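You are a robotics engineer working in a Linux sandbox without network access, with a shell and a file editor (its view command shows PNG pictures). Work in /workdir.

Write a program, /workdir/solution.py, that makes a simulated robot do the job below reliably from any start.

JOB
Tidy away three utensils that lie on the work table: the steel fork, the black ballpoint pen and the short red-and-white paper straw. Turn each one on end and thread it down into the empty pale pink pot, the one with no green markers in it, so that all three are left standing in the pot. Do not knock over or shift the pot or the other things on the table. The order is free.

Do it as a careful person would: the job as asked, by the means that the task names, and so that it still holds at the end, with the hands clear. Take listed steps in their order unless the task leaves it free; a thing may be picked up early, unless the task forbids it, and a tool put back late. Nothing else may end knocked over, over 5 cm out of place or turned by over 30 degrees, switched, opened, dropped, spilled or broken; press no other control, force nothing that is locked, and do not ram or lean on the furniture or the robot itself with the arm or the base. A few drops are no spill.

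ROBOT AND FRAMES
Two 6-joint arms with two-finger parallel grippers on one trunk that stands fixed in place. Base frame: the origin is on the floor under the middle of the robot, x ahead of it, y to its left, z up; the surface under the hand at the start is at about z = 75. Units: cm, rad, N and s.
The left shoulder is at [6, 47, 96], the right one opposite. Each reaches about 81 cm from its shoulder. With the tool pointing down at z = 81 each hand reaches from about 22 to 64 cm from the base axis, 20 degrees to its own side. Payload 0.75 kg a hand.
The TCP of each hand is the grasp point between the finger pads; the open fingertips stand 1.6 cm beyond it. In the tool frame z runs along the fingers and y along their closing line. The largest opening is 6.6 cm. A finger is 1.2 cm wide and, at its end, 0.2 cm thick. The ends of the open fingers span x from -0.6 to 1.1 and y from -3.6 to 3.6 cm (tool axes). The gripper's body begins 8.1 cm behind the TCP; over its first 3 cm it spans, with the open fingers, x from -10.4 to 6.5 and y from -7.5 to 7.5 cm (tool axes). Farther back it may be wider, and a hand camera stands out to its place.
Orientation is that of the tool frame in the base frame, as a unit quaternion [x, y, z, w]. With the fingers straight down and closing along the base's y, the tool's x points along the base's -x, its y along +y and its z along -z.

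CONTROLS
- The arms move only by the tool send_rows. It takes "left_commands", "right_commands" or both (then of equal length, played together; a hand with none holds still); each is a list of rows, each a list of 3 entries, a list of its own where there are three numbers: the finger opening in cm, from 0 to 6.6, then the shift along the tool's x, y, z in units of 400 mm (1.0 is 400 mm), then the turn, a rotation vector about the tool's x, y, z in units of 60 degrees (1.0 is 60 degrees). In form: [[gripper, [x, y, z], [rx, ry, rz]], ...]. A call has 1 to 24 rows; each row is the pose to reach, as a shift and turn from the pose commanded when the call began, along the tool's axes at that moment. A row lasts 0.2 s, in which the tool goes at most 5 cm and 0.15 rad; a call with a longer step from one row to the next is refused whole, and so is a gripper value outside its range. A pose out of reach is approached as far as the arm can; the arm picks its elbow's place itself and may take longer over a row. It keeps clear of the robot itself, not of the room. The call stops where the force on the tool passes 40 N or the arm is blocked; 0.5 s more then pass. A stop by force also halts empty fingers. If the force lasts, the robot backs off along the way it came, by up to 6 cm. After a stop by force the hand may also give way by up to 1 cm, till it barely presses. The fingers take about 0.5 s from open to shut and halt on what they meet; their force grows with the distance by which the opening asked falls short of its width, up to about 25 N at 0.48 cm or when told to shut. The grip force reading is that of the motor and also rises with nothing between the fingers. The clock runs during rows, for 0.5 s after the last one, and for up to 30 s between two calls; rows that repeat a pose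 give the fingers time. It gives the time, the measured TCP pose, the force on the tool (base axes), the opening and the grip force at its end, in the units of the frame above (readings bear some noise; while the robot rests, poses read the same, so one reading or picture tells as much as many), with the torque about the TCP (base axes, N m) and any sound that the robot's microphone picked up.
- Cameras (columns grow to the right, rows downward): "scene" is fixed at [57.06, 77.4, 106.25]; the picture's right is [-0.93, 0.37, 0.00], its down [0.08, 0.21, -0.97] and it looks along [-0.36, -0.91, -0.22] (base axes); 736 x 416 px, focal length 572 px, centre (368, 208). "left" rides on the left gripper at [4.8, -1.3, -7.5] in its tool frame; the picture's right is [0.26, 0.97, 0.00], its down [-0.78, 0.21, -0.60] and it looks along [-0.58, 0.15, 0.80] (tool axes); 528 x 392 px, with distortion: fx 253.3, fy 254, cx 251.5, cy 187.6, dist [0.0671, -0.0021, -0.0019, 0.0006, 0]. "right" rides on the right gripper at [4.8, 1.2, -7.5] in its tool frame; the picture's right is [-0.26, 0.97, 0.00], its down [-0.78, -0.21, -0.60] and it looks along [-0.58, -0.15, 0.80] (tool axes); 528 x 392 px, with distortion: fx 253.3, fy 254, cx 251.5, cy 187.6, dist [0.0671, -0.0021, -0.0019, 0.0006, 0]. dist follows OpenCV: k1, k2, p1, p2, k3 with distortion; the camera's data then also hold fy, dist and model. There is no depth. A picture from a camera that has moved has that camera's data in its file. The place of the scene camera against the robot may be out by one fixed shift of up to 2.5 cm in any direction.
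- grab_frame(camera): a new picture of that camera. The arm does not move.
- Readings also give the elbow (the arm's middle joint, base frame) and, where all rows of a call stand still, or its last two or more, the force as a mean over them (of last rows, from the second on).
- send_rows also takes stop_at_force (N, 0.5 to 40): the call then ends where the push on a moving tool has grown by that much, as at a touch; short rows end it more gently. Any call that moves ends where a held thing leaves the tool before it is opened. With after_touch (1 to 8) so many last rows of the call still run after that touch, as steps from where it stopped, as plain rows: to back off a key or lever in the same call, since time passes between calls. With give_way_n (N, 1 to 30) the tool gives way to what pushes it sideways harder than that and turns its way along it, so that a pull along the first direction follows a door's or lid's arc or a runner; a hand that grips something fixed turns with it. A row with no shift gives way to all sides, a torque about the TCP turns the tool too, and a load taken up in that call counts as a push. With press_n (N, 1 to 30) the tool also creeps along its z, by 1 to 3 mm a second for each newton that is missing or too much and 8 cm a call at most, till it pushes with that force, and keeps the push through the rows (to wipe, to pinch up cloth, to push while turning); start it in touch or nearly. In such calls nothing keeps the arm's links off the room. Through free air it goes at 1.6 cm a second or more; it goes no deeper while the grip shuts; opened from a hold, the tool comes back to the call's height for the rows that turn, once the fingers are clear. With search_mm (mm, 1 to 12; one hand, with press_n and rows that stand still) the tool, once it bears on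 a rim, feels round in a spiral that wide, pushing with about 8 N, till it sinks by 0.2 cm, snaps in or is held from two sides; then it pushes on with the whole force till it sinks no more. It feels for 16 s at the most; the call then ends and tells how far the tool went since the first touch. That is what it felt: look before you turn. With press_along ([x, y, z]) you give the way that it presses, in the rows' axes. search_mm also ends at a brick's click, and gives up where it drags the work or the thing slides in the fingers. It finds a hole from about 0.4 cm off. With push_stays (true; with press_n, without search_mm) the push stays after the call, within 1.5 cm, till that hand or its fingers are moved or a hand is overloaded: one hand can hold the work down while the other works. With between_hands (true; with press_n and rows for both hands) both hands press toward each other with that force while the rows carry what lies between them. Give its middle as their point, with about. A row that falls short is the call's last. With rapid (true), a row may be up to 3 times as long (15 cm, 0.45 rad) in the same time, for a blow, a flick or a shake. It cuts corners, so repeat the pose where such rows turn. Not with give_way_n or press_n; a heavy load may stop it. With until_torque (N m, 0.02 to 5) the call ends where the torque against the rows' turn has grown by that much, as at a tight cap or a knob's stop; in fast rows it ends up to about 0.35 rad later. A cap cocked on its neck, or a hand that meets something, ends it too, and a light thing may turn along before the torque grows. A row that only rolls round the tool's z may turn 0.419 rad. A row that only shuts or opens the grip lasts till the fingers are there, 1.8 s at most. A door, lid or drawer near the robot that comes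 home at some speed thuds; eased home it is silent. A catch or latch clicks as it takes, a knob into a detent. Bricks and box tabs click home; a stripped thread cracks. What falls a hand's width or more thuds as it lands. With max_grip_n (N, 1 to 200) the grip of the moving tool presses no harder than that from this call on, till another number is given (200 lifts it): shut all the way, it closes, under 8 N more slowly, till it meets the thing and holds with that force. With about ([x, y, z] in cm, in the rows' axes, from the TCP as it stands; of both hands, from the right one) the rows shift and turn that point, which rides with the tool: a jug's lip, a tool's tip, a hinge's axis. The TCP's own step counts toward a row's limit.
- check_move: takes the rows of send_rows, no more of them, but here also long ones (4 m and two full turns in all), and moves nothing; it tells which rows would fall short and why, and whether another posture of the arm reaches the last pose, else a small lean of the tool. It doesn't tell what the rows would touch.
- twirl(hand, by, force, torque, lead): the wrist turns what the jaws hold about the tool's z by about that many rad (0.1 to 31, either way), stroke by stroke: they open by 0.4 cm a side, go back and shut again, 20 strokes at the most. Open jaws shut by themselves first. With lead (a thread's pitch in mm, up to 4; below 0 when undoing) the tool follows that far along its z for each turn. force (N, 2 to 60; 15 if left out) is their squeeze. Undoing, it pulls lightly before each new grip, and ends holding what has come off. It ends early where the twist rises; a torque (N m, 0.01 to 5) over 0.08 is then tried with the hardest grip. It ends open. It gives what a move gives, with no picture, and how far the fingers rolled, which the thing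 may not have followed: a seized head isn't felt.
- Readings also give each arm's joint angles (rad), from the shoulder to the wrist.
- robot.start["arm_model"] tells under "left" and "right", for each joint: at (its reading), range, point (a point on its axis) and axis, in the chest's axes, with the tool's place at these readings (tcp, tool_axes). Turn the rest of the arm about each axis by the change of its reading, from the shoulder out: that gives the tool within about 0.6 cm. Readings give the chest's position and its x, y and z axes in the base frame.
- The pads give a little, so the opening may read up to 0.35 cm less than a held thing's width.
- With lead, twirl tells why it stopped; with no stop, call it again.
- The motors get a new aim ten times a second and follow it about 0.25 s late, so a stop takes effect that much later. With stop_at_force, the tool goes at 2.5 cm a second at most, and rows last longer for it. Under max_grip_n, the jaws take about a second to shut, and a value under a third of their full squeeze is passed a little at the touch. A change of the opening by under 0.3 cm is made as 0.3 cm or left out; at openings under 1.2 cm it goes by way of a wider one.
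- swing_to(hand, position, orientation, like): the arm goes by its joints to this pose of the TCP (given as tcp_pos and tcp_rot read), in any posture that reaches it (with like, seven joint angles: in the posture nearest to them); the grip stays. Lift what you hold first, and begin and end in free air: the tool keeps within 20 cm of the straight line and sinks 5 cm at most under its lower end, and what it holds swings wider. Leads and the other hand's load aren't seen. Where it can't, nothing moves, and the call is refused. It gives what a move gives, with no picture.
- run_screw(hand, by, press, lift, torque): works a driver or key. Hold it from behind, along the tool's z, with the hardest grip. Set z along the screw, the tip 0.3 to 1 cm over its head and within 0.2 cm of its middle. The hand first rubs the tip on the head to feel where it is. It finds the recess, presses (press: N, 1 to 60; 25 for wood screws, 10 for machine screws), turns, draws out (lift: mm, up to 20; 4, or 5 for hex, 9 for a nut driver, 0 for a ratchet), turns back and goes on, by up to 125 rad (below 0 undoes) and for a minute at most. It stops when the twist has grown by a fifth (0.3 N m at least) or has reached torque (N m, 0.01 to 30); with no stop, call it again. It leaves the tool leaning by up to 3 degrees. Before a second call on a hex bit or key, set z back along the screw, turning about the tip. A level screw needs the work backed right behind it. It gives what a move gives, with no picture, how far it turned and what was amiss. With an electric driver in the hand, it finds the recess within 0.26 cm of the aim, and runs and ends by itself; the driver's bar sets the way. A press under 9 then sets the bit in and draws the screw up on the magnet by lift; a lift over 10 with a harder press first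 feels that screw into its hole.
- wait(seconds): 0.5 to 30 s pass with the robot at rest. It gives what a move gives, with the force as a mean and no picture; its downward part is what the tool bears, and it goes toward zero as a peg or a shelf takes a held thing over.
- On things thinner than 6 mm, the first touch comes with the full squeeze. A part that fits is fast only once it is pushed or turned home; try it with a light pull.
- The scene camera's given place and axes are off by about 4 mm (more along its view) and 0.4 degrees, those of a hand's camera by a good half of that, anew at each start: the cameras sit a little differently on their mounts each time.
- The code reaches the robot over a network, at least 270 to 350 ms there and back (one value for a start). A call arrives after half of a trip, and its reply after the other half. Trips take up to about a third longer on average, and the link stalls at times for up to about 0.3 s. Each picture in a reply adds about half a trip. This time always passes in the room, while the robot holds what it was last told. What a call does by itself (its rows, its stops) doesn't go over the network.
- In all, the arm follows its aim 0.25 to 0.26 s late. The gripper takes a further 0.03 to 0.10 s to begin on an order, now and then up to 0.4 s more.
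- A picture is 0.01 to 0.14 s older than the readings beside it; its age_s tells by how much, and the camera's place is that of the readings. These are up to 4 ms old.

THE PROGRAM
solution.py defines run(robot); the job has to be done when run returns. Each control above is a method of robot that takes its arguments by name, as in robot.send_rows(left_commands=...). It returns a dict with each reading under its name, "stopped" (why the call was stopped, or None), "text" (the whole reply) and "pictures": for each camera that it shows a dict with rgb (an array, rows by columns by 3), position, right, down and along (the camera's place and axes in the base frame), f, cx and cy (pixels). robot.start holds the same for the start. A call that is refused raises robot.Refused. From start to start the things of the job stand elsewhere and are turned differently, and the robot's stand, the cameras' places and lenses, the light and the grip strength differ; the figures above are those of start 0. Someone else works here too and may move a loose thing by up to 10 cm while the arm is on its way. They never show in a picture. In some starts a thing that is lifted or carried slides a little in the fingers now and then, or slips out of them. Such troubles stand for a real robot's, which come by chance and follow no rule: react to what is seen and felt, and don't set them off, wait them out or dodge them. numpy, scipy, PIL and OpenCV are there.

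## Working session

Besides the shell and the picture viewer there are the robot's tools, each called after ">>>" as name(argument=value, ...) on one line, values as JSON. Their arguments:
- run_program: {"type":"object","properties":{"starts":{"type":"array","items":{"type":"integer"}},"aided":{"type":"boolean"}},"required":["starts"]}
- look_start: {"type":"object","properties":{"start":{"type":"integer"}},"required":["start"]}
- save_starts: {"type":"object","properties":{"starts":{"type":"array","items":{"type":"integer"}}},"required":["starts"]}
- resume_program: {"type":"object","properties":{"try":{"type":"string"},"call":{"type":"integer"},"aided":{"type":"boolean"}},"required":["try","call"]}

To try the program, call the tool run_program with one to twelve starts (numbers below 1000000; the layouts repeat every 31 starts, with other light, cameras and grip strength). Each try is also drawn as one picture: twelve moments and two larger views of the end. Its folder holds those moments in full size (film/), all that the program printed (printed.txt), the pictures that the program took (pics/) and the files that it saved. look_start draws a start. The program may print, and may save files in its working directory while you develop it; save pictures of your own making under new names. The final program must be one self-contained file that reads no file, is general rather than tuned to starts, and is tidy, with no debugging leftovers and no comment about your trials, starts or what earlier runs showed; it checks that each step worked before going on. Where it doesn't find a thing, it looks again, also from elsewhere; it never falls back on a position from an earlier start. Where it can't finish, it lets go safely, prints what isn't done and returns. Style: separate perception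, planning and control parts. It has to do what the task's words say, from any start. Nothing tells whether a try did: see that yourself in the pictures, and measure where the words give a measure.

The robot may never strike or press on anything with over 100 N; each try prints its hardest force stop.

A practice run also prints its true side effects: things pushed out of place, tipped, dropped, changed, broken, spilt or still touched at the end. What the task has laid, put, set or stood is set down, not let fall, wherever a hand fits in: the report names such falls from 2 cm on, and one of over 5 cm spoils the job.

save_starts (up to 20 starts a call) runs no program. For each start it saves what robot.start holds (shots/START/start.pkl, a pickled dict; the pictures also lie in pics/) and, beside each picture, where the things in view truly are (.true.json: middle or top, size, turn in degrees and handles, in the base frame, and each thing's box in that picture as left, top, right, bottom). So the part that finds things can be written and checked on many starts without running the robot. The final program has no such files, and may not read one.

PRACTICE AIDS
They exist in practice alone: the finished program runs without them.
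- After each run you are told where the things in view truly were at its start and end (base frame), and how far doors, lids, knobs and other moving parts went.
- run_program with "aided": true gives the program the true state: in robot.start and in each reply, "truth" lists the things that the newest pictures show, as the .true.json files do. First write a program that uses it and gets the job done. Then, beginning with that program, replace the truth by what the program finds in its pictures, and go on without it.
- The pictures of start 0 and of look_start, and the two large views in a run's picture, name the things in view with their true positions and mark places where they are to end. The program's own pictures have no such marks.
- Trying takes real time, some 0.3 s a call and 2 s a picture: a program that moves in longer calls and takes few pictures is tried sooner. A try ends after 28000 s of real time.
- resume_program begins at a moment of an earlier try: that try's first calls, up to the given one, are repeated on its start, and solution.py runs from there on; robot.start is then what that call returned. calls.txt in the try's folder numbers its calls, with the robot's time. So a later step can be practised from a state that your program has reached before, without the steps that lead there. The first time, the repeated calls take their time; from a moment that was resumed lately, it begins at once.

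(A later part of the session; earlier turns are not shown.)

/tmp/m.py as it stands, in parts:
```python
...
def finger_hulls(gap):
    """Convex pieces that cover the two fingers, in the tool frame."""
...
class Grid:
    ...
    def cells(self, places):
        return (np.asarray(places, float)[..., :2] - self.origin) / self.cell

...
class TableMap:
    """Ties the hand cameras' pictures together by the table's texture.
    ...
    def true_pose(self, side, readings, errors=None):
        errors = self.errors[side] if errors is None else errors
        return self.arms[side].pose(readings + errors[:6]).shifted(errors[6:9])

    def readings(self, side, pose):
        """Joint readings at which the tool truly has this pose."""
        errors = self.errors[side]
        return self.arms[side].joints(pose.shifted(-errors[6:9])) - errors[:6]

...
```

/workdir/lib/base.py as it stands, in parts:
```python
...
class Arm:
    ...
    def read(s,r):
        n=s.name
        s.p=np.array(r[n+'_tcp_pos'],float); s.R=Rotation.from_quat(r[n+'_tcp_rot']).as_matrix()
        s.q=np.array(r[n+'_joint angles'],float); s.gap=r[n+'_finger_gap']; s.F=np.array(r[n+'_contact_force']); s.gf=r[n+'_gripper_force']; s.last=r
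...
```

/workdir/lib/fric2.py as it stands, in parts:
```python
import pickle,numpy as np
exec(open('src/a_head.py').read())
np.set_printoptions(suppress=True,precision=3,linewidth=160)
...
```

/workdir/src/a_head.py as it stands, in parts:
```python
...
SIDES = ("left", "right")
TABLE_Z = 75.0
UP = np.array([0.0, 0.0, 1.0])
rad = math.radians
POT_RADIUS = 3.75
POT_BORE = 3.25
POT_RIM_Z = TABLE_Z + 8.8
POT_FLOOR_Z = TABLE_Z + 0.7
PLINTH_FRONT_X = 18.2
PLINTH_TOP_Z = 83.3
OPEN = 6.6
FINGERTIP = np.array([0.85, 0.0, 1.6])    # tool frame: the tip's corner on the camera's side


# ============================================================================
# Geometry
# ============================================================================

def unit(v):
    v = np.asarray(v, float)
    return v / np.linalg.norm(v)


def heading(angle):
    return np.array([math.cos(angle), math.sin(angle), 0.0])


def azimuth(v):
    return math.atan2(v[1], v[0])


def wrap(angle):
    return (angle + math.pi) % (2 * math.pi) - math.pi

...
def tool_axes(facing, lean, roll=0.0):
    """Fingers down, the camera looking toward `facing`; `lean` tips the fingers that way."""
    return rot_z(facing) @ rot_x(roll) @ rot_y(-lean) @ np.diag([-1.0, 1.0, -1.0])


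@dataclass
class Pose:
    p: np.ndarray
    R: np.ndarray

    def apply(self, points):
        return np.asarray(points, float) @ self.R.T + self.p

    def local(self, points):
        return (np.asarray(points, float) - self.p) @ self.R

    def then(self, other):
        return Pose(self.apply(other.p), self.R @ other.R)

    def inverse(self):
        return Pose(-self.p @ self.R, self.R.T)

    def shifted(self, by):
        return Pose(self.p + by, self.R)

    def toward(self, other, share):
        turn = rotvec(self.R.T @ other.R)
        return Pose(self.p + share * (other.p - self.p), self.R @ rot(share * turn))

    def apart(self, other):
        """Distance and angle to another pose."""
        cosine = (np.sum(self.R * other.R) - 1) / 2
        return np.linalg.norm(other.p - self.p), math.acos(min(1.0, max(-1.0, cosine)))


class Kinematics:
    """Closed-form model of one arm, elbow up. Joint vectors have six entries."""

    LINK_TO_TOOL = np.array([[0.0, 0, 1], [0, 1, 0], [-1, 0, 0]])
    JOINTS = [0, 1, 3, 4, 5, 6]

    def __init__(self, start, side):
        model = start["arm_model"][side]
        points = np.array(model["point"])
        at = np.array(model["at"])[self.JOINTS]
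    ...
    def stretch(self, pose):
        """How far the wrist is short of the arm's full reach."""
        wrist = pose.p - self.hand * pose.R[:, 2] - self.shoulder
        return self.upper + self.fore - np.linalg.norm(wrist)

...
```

View /workdir/v/a.png

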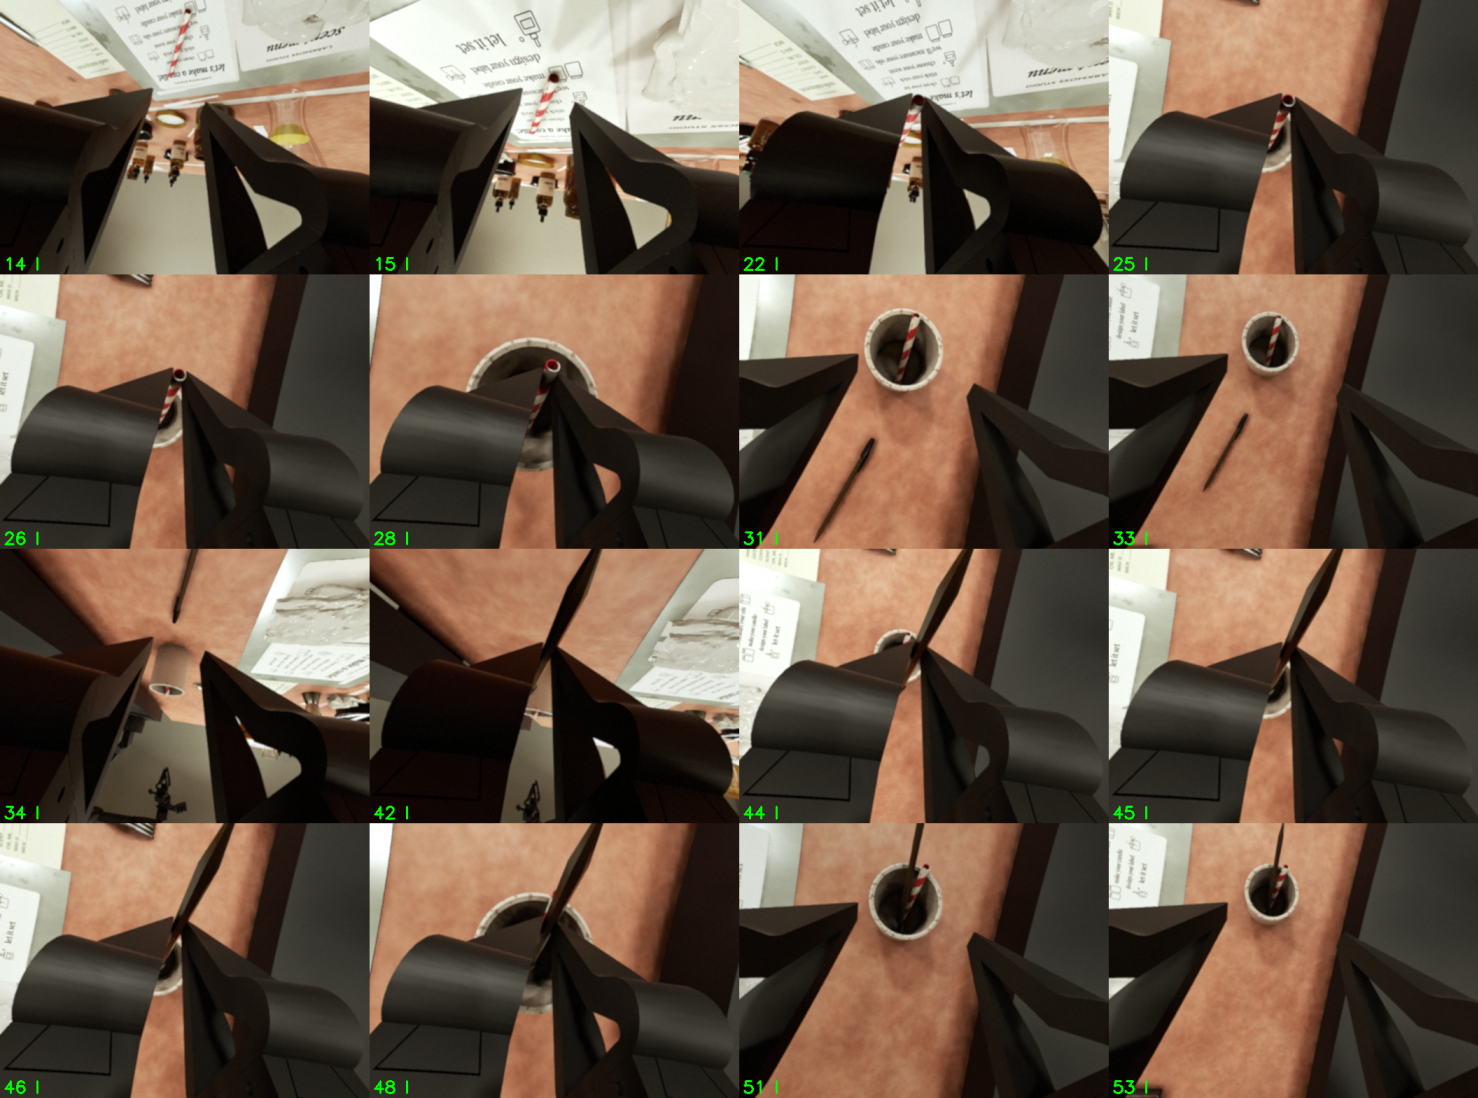

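```bash
cd /workdir; python - <<'E'
s=open('src/a_head.py').read()
s=s.replace('''FINGERTIP = np.array([0.85, 0.0, 1.6])    # tool frame: the tip's corner on the camera's side
''','''FINGERTIP = np.array([0.85, 0.0, 1.6])    # tool frame: the tip's corner on the camera's side


@dataclass(frozen=True)
class Kind:
    """A utensil's measures. Its foot is the end that goes into the pot."""
    name: str
    length: float
    radius: float           # half its width at the foot
    rise: float             # height of its axis over the surface, where it is gripped
    hold: float             # from the foot to the grip
    gaps: tuple             # finger gaps that mean it is held
    squeeze: float          # N
    opening: float          # finger gap for the approach
    stiffness: float        # reluctance to let the closing fingers turn it
    reversible: bool = True


STRAW = Kind("straw", 10.2, 0.35, 0.35, 8.6, (0.3, 1.1), 8, 3.0, 1.0)
PEN = Kind("pen", 15.5, 0.42, 0.42, 9.8, (0.3, 1.3), 200, 3.0, 1.5)
FORK = Kind("fork", 18.2, 0.75, 1.0, 10.5, (0.12, 1.9), 200, 4.0, 5.0, reversible=False)
''')
s=s.replace('''class Kinematics:
''','''@dataclass
class Rod:
    """A utensil's place, in the base frame or, when held, in the tool frame."""
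    kind: Kind
    foot: np.ndarray
    head: np.ndarray

    @property
    def middle(self):
        return (self.foot + self.head) / 2

    @property
    def footward(self):
        return unit(self.foot - self.head)

    def points(self, count=12):
        return np.linspace(self.foot, self.head, count)

    def reversed(self):
        return Rod(self.kind, self.head, self.foot)

    def carried_by(self, pose):
        return Rod(self.kind, pose.apply(self.foot), pose.apply(self.head))

    def distance(self, points):
        """From points to its axis."""
        span = self.head - self.foot
        share = np.clip((points - self.foot) @ span / (span @ span), 0, 1)
        return np.linalg.norm(points - self.foot - share[..., None] * span, axis=-1)


class Kinematics:
''')
open('src/a_head.py','w').write(s)
E
cat > src/d_plan.py <<'E'


# ============================================================================
# Planning
# ============================================================================

def box_points(xs, ys, zs, spacing=1.5):
    return np.array(list(itertools.product(
        *(np.linspace(low, high, math.ceil((high - low) / spacing) + 1) for low, high in (xs, ys, zs)))))


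BODY = np.vstack([box_points((-3.0, 3.0), (-7.5, 7.5), (-10.5, -7.5)),        # rail
                  box_points((3.5, 6.5), (-2.8, 2.8), (-10.5, -7.2)),         # camera
                  box_points((-10.4, -4.4), (-2.8, 2.8), (-14.0, -8.1), 3),   # block opposite
                  box_points((-3.5, 3.5), (-3.5, 3.5), (-23.0, -13.0), 3.5)])  # wrist


def finger_points(gap):
    """Points along the edges of both fingers, in the tool frame."""
    blades = [np.linspace(hull[:4], hull[4:], 6).reshape(-1, 3) for hull in finger_hulls(gap)[:2]]
    return np.vstack(blades + finger_hulls(gap)[2:])


@dataclass
class Scene:
    """What is known of the table."""
    pot: np.ndarray = None                          # middle of the rim
    lying: dict = field(default_factory=dict)       # rods by kind
    standing: dict = field(default_factory=dict)
    clutter: np.ndarray = None                      # over TableMap.AREA: 1 where the table is covered

    def clearance(self, points, ignore=None):
        """Least distance from points to the plinth, the pot and the utensils."""
        nearest = np.hypot(np.maximum(points[:, 0] - PLINTH_FRONT_X, 0),
                           np.maximum(points[:, 2] - PLINTH_TOP_Z, 0))
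        if self.pot is not None:
            radius = np.hypot(*(points - self.pot)[:, :2].T)
            across = np.maximum(np.maximum(radius - POT_RADIUS, POT_BORE - radius), 0)
            nearest = np.minimum(nearest, np.hypot(across, np.maximum(points[:, 2] - POT_RIM_Z, 0)))
        for rod in [*self.lying.values(), *self.standing.values()]:
            if rod.kind != ignore:
                nearest = np.minimum(nearest, rod.distance(points) - rod.kind.radius)
        return nearest.min()

    def hand_clearance(self, pose, gap, ignore=None):
        body = pose.apply(BODY)
        return min(self.clearance(np.vstack([body, pose.apply(finger_points(gap))]), ignore),
                   body[:, 2].min() - TABLE_Z)

    def overhang(self, pose):
        """How much of the hand's body hangs low over other things, from 0 to 1."""
        if self.clutter is None:
            return 0.0
        body = pose.apply(BODY)
        columns, rows = np.clip(np.rint(TableMap.AREA.cells(body)).astype(int), 0,
                                np.array(TableMap.AREA.size) - 1).T
        return np.mean(self.clutter[rows, columns] * np.clip((TABLE_Z + 18 - body[:, 2]) / 12, 0, 1))


@dataclass
class Move:
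    """A pose for one hand, the utensil's place in that hand, and how awkward it is."""
    side: str
    pose: Pose
    cargo: Rod
    cost: float


def shortfall(value, wanted):
    return max(0.0, 1 - value / wanted) ** 2


class Planner:
    EMPTY_FLOOR = TABLE_Z + 18      # lowest point of an empty hand on its way
    LADEN_FLOOR = TABLE_Z + 11.5    # and of a hand with its utensil
    FOOT_GAP = 0.5                  # between foot and pot floor when the fingers open
    HOVER = 1.8                     # between foot and rim before threading
    RELEASE = 2.6                   # finger gap for letting go

    def __init__(self, table, scene):
        self.table, self.scene = table, scene

    def slack(self, side, *poses):
        arm = self.table.arms[side]
        return min(arm.slack(self.table.readings(side, pose)) for pose in poses)

    def outward(self, side, point):
        return azimuth(point - self.table.arms[side].shoulder)

    def within_reach(self, side, pose):
        """The pose, drawn toward the shoulder if it lies too far out."""
        arm = self.table.arms[side]
        for _ in range(30):
            if arm.stretch(pose) > 1.5:
                break
            pose = pose.shifted(-heading(self.outward(side, pose.p - arm.hand * pose.R[:, 2])))
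        return pose

    # ---- grasps ----

    def grasp(self, side, rod, lean, skew):
        """Fingertips on the surface astride the rod, leaning toward its foot.

        With a skew the fingers stand askew to the rod and turn it as they close.
        """
        kind = rod.kind
        along = heading(azimuth(rod.footward))
        spot = rod.foot - kind.hold * along
        spot[2] = rod.foot[2] - kind.radius * kind.reversible
        facing = azimuth(along) + skew
        axes = tool_axes(facing, lean)
        pose = Pose(spot - axes @ FINGERTIP, axes)
        foot = spot + kind.hold * heading(facing) + (rod.foot[2] - spot[2]) * UP
        head = foot + kind.length * unit(spot + kind.rise * UP - foot)
        cargo = Rod(kind, foot, head).carried_by(pose.inverse())
        slack = self.slack(side, pose, pose.shifted(4 * UP))
        if slack < 0.01:
            return None
        clearance = self.scene.hand_clearance(pose, kind.opening, ignore=kind)
        if clearance < 0.6:
            return None
        cost = (((lean - rad(35)) / rad(20)) ** 2 + kind.stiffness * (skew / rad(15)) ** 2
                + 12 * shortfall(clearance, 3.5) + 4 * shortfall(slack, 0.3) + 6 * self.scene.overhang(pose))
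        return Move(side, pose, cargo, cost)

    def grasps(self, rod, sides=SIDES):
        """All grasps that can be made, the best first."""
        rods = [rod, rod.reversed()] if rod.kind.reversible else [rod]
        found = (self.grasp(side, way, rad(lean), rad(skew)) for side in sides for way in rods
                 for lean in range(40, -21, -5) for skew in (0, -10, 10, -20, 20, -30, 30, -40, 40))
        return sorted(filter(None, found), key=lambda move: move.cost)

    def pick(self, rod, sides=SIDES):
        """The grasp that is best together with the insertion that it leads to, or None."""
        best, best_cost, onward = None, math.inf, {}
        for grasp in self.grasps(rod, sides):
            if grasp.cost >= best_cost:
                break
            key = grasp.side, round(grasp.pose.R[2, 2], 3), grasp.pose.R[2, 0] > 0
            if key not in onward:
                onward[key] = self.insertion(grasp.side, grasp.cargo)
            if onward[key] and grasp.cost + onward[key].cost < best_cost:
                best, best_cost = grasp, grasp.cost + onward[key].cost
        return best

    # ---- insertions ----

    def insertion(self, side, cargo):
        """The best pose with the utensil threaded into the pot, or None.

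        The fingers lean toward the pot from its side; the utensil's head leans away from them.
        """
        scene, kind = self.scene, cargo.kind
        down = cargo.footward
        crook = math.atan2(-down[0], down[2])
        depth = POT_RIM_Z - POT_FLOOR_Z
        best = None
        for turn, tilt in itertools.product(np.radians(range(-180, 180, 15)), np.radians([10, 16, 22, 28])):
            lean = crook - tilt
            if not 0 <= lean <= rad(60):
                continue
            axes = tool_axes(turn + math.pi, -lean)
            slant = axes @ down
            centred = scene.pot + slant * (depth - self.FOOT_GAP) / -slant[2] * [0.5, 0.5, 1]
            middle = Pose(centred - axes @ cargo.foot, axes)
            slack = self.slack(side, middle, self.hover(middle, cargo), self.standoff(middle, cargo))
            base_cost = (((tilt - rad(16)) / rad(10)) ** 2 + (max(0, lean - rad(42)) / rad(10)) ** 2
                         + 4 * shortfall(slack, 0.3))
            if slack < 0.03 or (best and base_cost >= best.cost):
                continue
            for ahead, aside in itertools.product((0, -0.6, 0.6), (0, -0.7, 0.7, -1.4, 1.4)):
                pose = middle.shifted(ahead * heading(turn) + aside * heading(turn + math.pi / 2))
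                rod = cargo.carried_by(pose)
                inside = np.linspace(rod.foot, rod.foot - slant * (depth + 1) / -slant[2], 12)
                to_wall = POT_BORE - kind.radius - np.hypot(*(inside[:-1] - scene.pot)[:, :2].T).max()
                to_others = min([other.distance(np.vstack([inside[2:], rod.points()[5:]])).min()
                                 - other.kind.radius - kind.radius for other in scene.standing.values()],
                                default=9.0)
                cost = base_cost + 8 * shortfall(to_wall, 1.8) + 3 * shortfall(to_others, 1.0)
                if to_wall < 0.3 or (best and cost >= best.cost):
                    continue
                clearance = scene.hand_clearance(pose, self.RELEASE, ignore=kind)
                cost += 8 * shortfall(clearance, 1.5) + 6 * scene.overhang(pose)
                if clearance > 0.1 and (not best or cost < best.cost):
                    best = Move(side, pose, cargo, cost)
        return best

    def hover(self, pose, cargo):
        """The pose drawn back along the utensil until its foot is just over the rim."""
        rod = cargo.carried_by(pose)
        return pose.shifted(rod.footward * (POT_RIM_Z + self.HOVER - rod.foot[2]) / rod.footward[2])

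    def standoff(self, pose, cargo):
        """Beside the pot, from where the hand's camera sees it past the fingertips."""
        return self.hover(pose, cargo).shifted(-9 * heading(azimuth(pose.R[:, 2])) + 1.0 * UP)

    # ---- looks and routes ----

    def look(self, side, point, facing, tilts=(15, 30, 45, 55), distances=(22, 26, 31)):
        """A pose from which the camera sees the point above the open fingertips, or None."""
        mount = self.table.mount(side)
        sight = unit(FINGERTIP - mount.p)
        dip = math.atan2(-sight[0], sight[2])
        for swing, tilt, distance in itertools.product((0, -20, 20, -45, 45, -90, 90, 180), tilts, distances):
            axes = tool_axes(facing + rad(swing), rad(tilt) - dip)
            pose = Pose(point - axes @ (mount.p + distance * sight), axes)
            if (self.slack(side, pose) > 0.08 and self.lowest(pose) > TABLE_Z + 6
                    and self.scene.hand_clearance(pose, OPEN) > 3):
                return pose
        return None

    @staticmethod
    def outline(pose, cargo=None):
        parts = [BODY, finger_points(OPEN)] + ([cargo.points()] if cargo else [])
        return pose.apply(np.vstack(parts))

    def lowest(self, pose, cargo=None):
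        return self.outline(pose, cargo)[:, 2].min()

    def route(self, side, begin, goal, cargo=None):
        """Joint stops that lead up from one pose, across, and down to another."""
        floor = self.LADEN_FLOOR if cargo else self.EMPTY_FLOOR
        for extra in range(0, 19, 3):
            tops = [self.within_reach(side, pose.shifted(max(0, floor + extra - self.lowest(pose, cargo)) * UP))
                    for pose in (begin, goal)]
            ends = [self.table.readings(side, pose) for pose in tops]
            outlines = [self.outline(self.table.true_pose(side, q), cargo) for q in np.linspace(*ends, 25)]
            if all(points[:, 2].min() > floor - 1.5 and self.scene.clearance(points) > 2 for points in outlines):
                break
        rise = [begin.toward(tops[0], share) for share in (0.25, 0.5, 0.75, 1)]
        fall = [tops[1].toward(goal, share) for share in (0, 0.25, 0.5, 0.75, 1)]
        return [self.table.readings(side, pose) for pose in rise + fall]
E
cat > lib/plan_test.py <<'E'
import pickle,json,time,sys
for f in ('a_head','b_map','d_plan'): exec(open(f'src/{f}.py').read())
np.set_printoptions(suppress=True,precision=1,linewidth=160)
NAMES={'paper straw':STRAW,'ballpoint pen':PEN,'fork':FORK}
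def truth(s):
    th={}
    for c in ['scene','left','right']:
        for t in json.load(open(f'shots/{s}/pics/000_{c}.true.json'))['things']: th.setdefault(t['name'],t)
    return th
def rod_of(t,k):
    c=np.array(t['centre'],float); u=heading(rad(t['yaw'])); c[2]=t['foot_top_z'][0]+(k.radius if k.reversible else 0.1)
    return Rod(k,c+u*k.length/2,c-u*k.length/2)
if __name__=='__main__':
  for s in range(31):
    st=pickle.load(open(f'shots/{s}/start.pkl','rb')); th=truth(s)
    arms={x:Kinematics(st,x) for x in SIDES}; table=TableMap(st,arms)
    sc=Scene(np.r_[th['pen pot']['centre'][:2],POT_RIM_Z],{k:rod_of(th[n],k) for n,k in NAMES.items()}); P=Planner(table,sc); out='%2d'%s
    for k in (STRAW,PEN,FORK):
        t=time.time(); g=P.pick(sc.lying[k])
        if not g: out+=' | NONE '+k.name; continue
        rod=sc.lying.pop(k); i=P.insertion(g.side,g.cargo); r=g.cargo.carried_by(g.pose); ri=g.cargo.carried_by(i.pose)
        skew=math.degrees(math.asin(np.cross(rod.footward,heading(azimuth(r.footward)))[2]))
        h=azimuth(i.pose.R[:,2])
        out+=' | %s a%3.0f sk%3.0f c%4.1f cl%4.1f; h%4.0f b%2.0f c%4.1f cl%.1f %.1fs'%(g.side[0],math.degrees(math.asin(-g.pose.R[2,0])),skew,g.cost,sc.hand_clearance(g.pose,k.opening),math.degrees(h),math.degrees(math.acos(-i.pose.R[2,2])),i.cost,sc.hand_clearance(i.pose,2.6),time.time()-t)
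        foot=sc.pot-(POT_BORE-k.radius)*heading(h); foot[2]=POT_FLOOR_Z+0.3; rim=sc.pot+(POT_BORE-k.radius)*heading(h)
        sc.standing[k]=Rod(k,foot,foot+k.length*unit(rim-foot))
    print(out)
E
python lib/plan_test.py
```

```text
 0 | l a 35 sk-10 c 0.7 cl 4.2; h-135 b39 c 0.4 cl1.2 0.2s | l a 35 sk  0 c 0.0 cl 4.0; h  45 b45 c 1.7 cl1.4 0.5s | r a 35 sk  0 c 0.0 cl 4.1; h  45 b40 c 4.1 cl1.6 0.4s
 1 | l a 35 sk -0 c 0.0 cl 4.2; h-150 b39 c 0.4 cl1.2 0.2s | l a 35 sk  0 c 0.4 cl 4.0; h  30 b45 c 1.7 cl1.4 0.4s | r a 30 sk  0 c 0.3 cl 3.0; h  30 b45 c 4.2 cl1.6 0.6s
 2 | l a 35 sk -0 c 0.0 cl 4.2; h  45 b39 c 0.4 cl1.2 0.2s | l a 35 sk -0 c 0.0 cl 4.0; h-135 b45 c 1.7 cl1.4 0.5s | r a 30 sk  0 c 0.1 cl 4.9; h  60 b45 c 4.4 cl1.4 0.2s
 3 | l a 25 sk  0 c 1.6 cl 2.3; h -15 b49 c 1.6 cl1.0 0.3s | l a 35 sk-10 c 2.7 cl 4.0; h -15 b45 c 1.7 cl1.4 0.4s | r a 35 sk 40 c45.9 cl 0.6; h  -0 b40 c 4.5 cl1.7 0.1s
 4 | l a 40 sk-30 c 6.5 cl 3.3; h-120 b40 c 0.4 cl1.5 0.1s | l a 35 sk-10 c 0.8 cl 3.5; h-120 b45 c 1.7 cl1.4 0.4s | r a 35 sk  0 c 0.2 cl 3.0; h  45 b40 c 4.5 cl1.8 0.6s
 5 | l a 25 sk-20 c 5.7 cl 1.6; h -90 b49 c 1.6 cl1.0 0.3s | l a 30 sk 10 c 0.9 cl 3.5; h -90 b50 c 2.3 cl1.3 0.5s | r a 30 sk  0 c 0.1 cl 4.3; h  75 b45 c 4.8 cl1.4 0.5s
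 6 | l a 30 sk  0 c 0.1 cl 5.0; h-150 b44 c 0.5 cl1.2 0.1s | l a 35 sk 10 c 2.7 cl 2.1; h-150 b45 c 1.7 cl1.4 0.3s | r a 35 sk  0 c 0.0 cl 4.1; h  30 b40 c 4.0 cl1.8 0.7s
 7 | l a 35 sk -0 c 0.0 cl 4.2; h-105 b39 c 0.4 cl1.2 0.2s | l a 40 sk-10 c 1.4 cl 2.7; h-105 b40 c 1.6 cl1.5 0.3s | l a 40 sk  0 c 1.1 cl 3.2; h  75 b35 c 4.0 cl2.0 0.7s
 8 | r a 40 sk  0 c 1.8 cl 3.3; h -15 b40 c 0.4 cl1.5 0.1s | l a 35 sk  0 c 0.0 cl 4.0; h -15 b45 c 1.7 cl1.4 0.4s | r a 35 sk  0 c 0.0 cl 4.1; h -15 b40 c 4.1 cl1.6 0.6s
 9 | l a 35 sk  0 c 0.0 cl 4.2; h  -0 b39 c 0.4 cl1.2 0.1s | l a 35 sk  0 c 0.0 cl 4.0; h  -0 b45 c 1.7 cl1.4 0.4s | r a 35 sk  0 c 0.0 cl 3.9; h  -0 b40 c 4.1 cl1.6 0.6s
10 | r a 35 sk -0 c 0.0 cl 4.2; h-165 b39 c 0.4 cl1.2 0.3s | r a 35 sk  0 c 0.0 cl 4.0; h  15 b45 c 1.7 cl1.4 0.6s | r a  5 sk-10 c12.6 cl 0.7; h  90 b58 c16.9 cl0.9 0.2s
11 | l a 35 sk  0 c 0.0 cl 4.2; h-150 b39 c 0.4 cl1.2 0.2s | l a 40 sk-10 c 1.2 cl 3.1; h  30 b40 c 1.5 cl1.5 0.4s | r a 35 sk  0 c 0.0 cl 4.1; h  30 b40 c 4.1 cl1.6 0.4s
12 | l a 30 sk  0 c 0.1 cl 5.0; h -90 b44 c 0.5 cl1.2 0.1s | l a 35 sk  0 c 0.0 cl 4.0; h -90 b45 c 1.7 cl1.4 0.4s | r a 35 sk  0 c 0.0 cl 4.1; h  90 b40 c 4.0 cl1.8 0.4s
13 | l a 35 sk  0 c 0.0 cl 4.2; h-150 b39 c 0.4 cl1.2 0.2s | l a 35 sk -0 c 0.0 cl 4.0; h  30 b45 c 1.7 cl1.4 0.4s | r a 35 sk  0 c 0.0 cl 4.0; h  30 b40 c 4.1 cl1.6 0.8s
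14 | l a 35 sk  0 c 0.0 cl 4.2; h-105 b39 c 0.4 cl1.2 0.2s | l a 35 sk  0 c 0.0 cl 4.0; h-105 b45 c 1.7 cl1.4 0.5s | r a 35 sk  0 c 0.0 cl 4.1; h  90 b40 c 4.3 cl1.8 0.5s
15 | l a 35 sk 10 c 0.9 cl 4.2; h  60 b39 c 0.4 cl1.2 0.2s | l a 35 sk  0 c 0.0 cl 4.0; h-120 b45 c 1.7 cl1.4 0.5s | l a 35 sk  0 c 1.0 cl 4.1; h  60 b40 c 4.0 cl1.8 0.6s
16 | l a 35 sk  0 c 0.1 cl 4.2; h -15 b39 c 0.4 cl1.2 0.1s | l a 35 sk -0 c 0.0 cl 4.0; h -15 b45 c 1.7 cl1.4 0.3s | r a 35 sk 10 c 9.0 cl 0.9; h  -0 b40 c 4.5 cl1.7 0.3s
17 | r a 35 sk  0 c 0.0 cl 4.2; h -60 b39 c 0.4 cl1.2 0.2s | r a 20 sk 10 c 1.3 cl 3.3; h 120 b54 c 4.5 cl1.0 0.4s | r a  5 sk-10 c12.6 cl 0.7; h 105 b58 c16.3 cl0.7 0.1s
18 | l a 35 sk -0 c 0.0 cl 4.2; h-105 b39 c 0.4 cl1.2 0.1s | l a 35 sk  0 c 0.0 cl 4.0; h-105 b45 c 1.7 cl1.4 0.4s | r a 35 sk  0 c 0.0 cl 4.1; h  90 b40 c 4.3 cl1.8 0.3s
19 | l a 35 sk  0 c 0.0 cl 4.2; h -15 b39 c 0.4 cl1.2 0.2s | l a 35 sk 10 c 3.2 cl 4.0; h -15 b45 c 1.7 cl1.4 0.5s | r a 35 sk  0 c 0.0 cl 4.1; h  -0 b40 c 4.5 cl1.7 0.5s
20 | l a 20 sk 10 c 8.6 cl 0.7; h -90 b54 c 3.5 cl0.7 0.3s | l a 35 sk -0 c 0.7 cl 4.0; h -90 b45 c 1.7 cl1.4 0.4s | r a 25 sk  0 c 2.5 cl 2.0; h  75 b50 c 6.5 cl1.0 0.3s
21 | l a 40 sk 10 c 0.7 cl 3.3; h -15 b40 c 0.4 cl1.5 0.1s | l a 35 sk  0 c 0.0 cl 4.0; h -15 b45 c 1.7 cl1.4 0.5s | r a 35 sk  0 c 0.0 cl 4.1; h  -0 b40 c 4.5 cl1.7 0.5s
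22 | l a 35 sk  0 c 0.0 cl 4.2; h -90 b39 c 0.4 cl1.2 0.1s | l a 35 sk-10 c 1.3 cl 4.0; h -90 b45 c 1.7 cl1.4 0.4s | r a 35 sk  0 c 0.0 cl 4.1; h  75 b40 c 4.3 cl1.8 0.2s
23 | l a 35 sk -0 c 0.1 cl 4.2; h -15 b39 c 0.4 cl1.2 0.1s | l a 35 sk-10 c 1.3 cl 3.0; h -15 b45 c 1.7 cl1.4 0.4s | r a 35 sk  0 c 0.0 cl 3.8; h -15 b40 c 4.1 cl1.6 0.6s
24 | l a 40 sk -0 c 0.1 cl 3.3; h-105 b40 c 0.4 cl1.5 0.1s | l a 35 sk  0 c 0.0 cl 4.0; h-105 b45 c 1.7 cl1.4 0.4s | r a 30 sk  0 c 0.1 cl 3.7; h  90 b45 c 4.4 cl1.4 0.7s
25 | r a 40 sk -0 c 1.3 cl 3.3; h  -0 b40 c 0.4 cl1.5 0.1s | l a 35 sk -0 c 0.0 cl 4.0; h  -0 b45 c 1.7 cl1.4 0.3s | r a 20 sk  0 c 2.1 cl 2.3; h  -0 b55 c 5.9 cl1.3 0.6s
26 | l a 35 sk  0 c 0.0 cl 4.2; h  15 b39 c 0.4 cl1.2 0.2s | l a 35 sk -0 c 0.0 cl 4.0; h-165 b45 c 1.7 cl1.4 0.5s | r a 30 sk  0 c 0.1 cl 4.9; h  30 b45 c 4.4 cl1.4 0.3s
27 | l a 35 sk -0 c 0.0 cl 4.2; h  -0 b39 c 0.4 cl1.2 0.2s | l a 35 sk -0 c 0.0 cl 4.0; h  -0 b45 c 1.7 cl1.4 0.5s | r a 25 sk  0 c 0.2 cl 5.7; h  45 b50 c 7.2 cl1.2 0.3s
28 | l a 35 sk-10 c 0.7 cl 4.2; h -15 b39 c 0.4 cl1.2 0.2s | l a 35 sk -0 c 0.8 cl 4.0; h -15 b45 c 1.7 cl1.4 0.6s | r a 25 sk  0 c 0.2 cl 5.7; h 105 b50 c 6.5 cl1.9 0.3s
29 | l a 35 sk  0 c 0.0 cl 4.2; h -15 b39 c 0.4 cl1.2 0.2s | l a 35 sk  0 c 0.0 cl 4.0; h -15 b45 c 1.7 cl1.4 0.4s | r a 35 sk  0 c 2.0 cl 2.1; h  -0 b40 c 4.5 cl1.7 0.3s
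30 | r a 40 sk -0 c 0.4 cl 3.3; h 120 b40 c 0.4 cl1.5 0.2s | l a 40 sk 10 c 1.8 cl 2.5; h -75 b40 c 1.7 cl1.5 0.3s | r a 30 sk  0 c 0.2 cl 3.2; h 120 b45 c 4.4 cl1.4 0.5s
```

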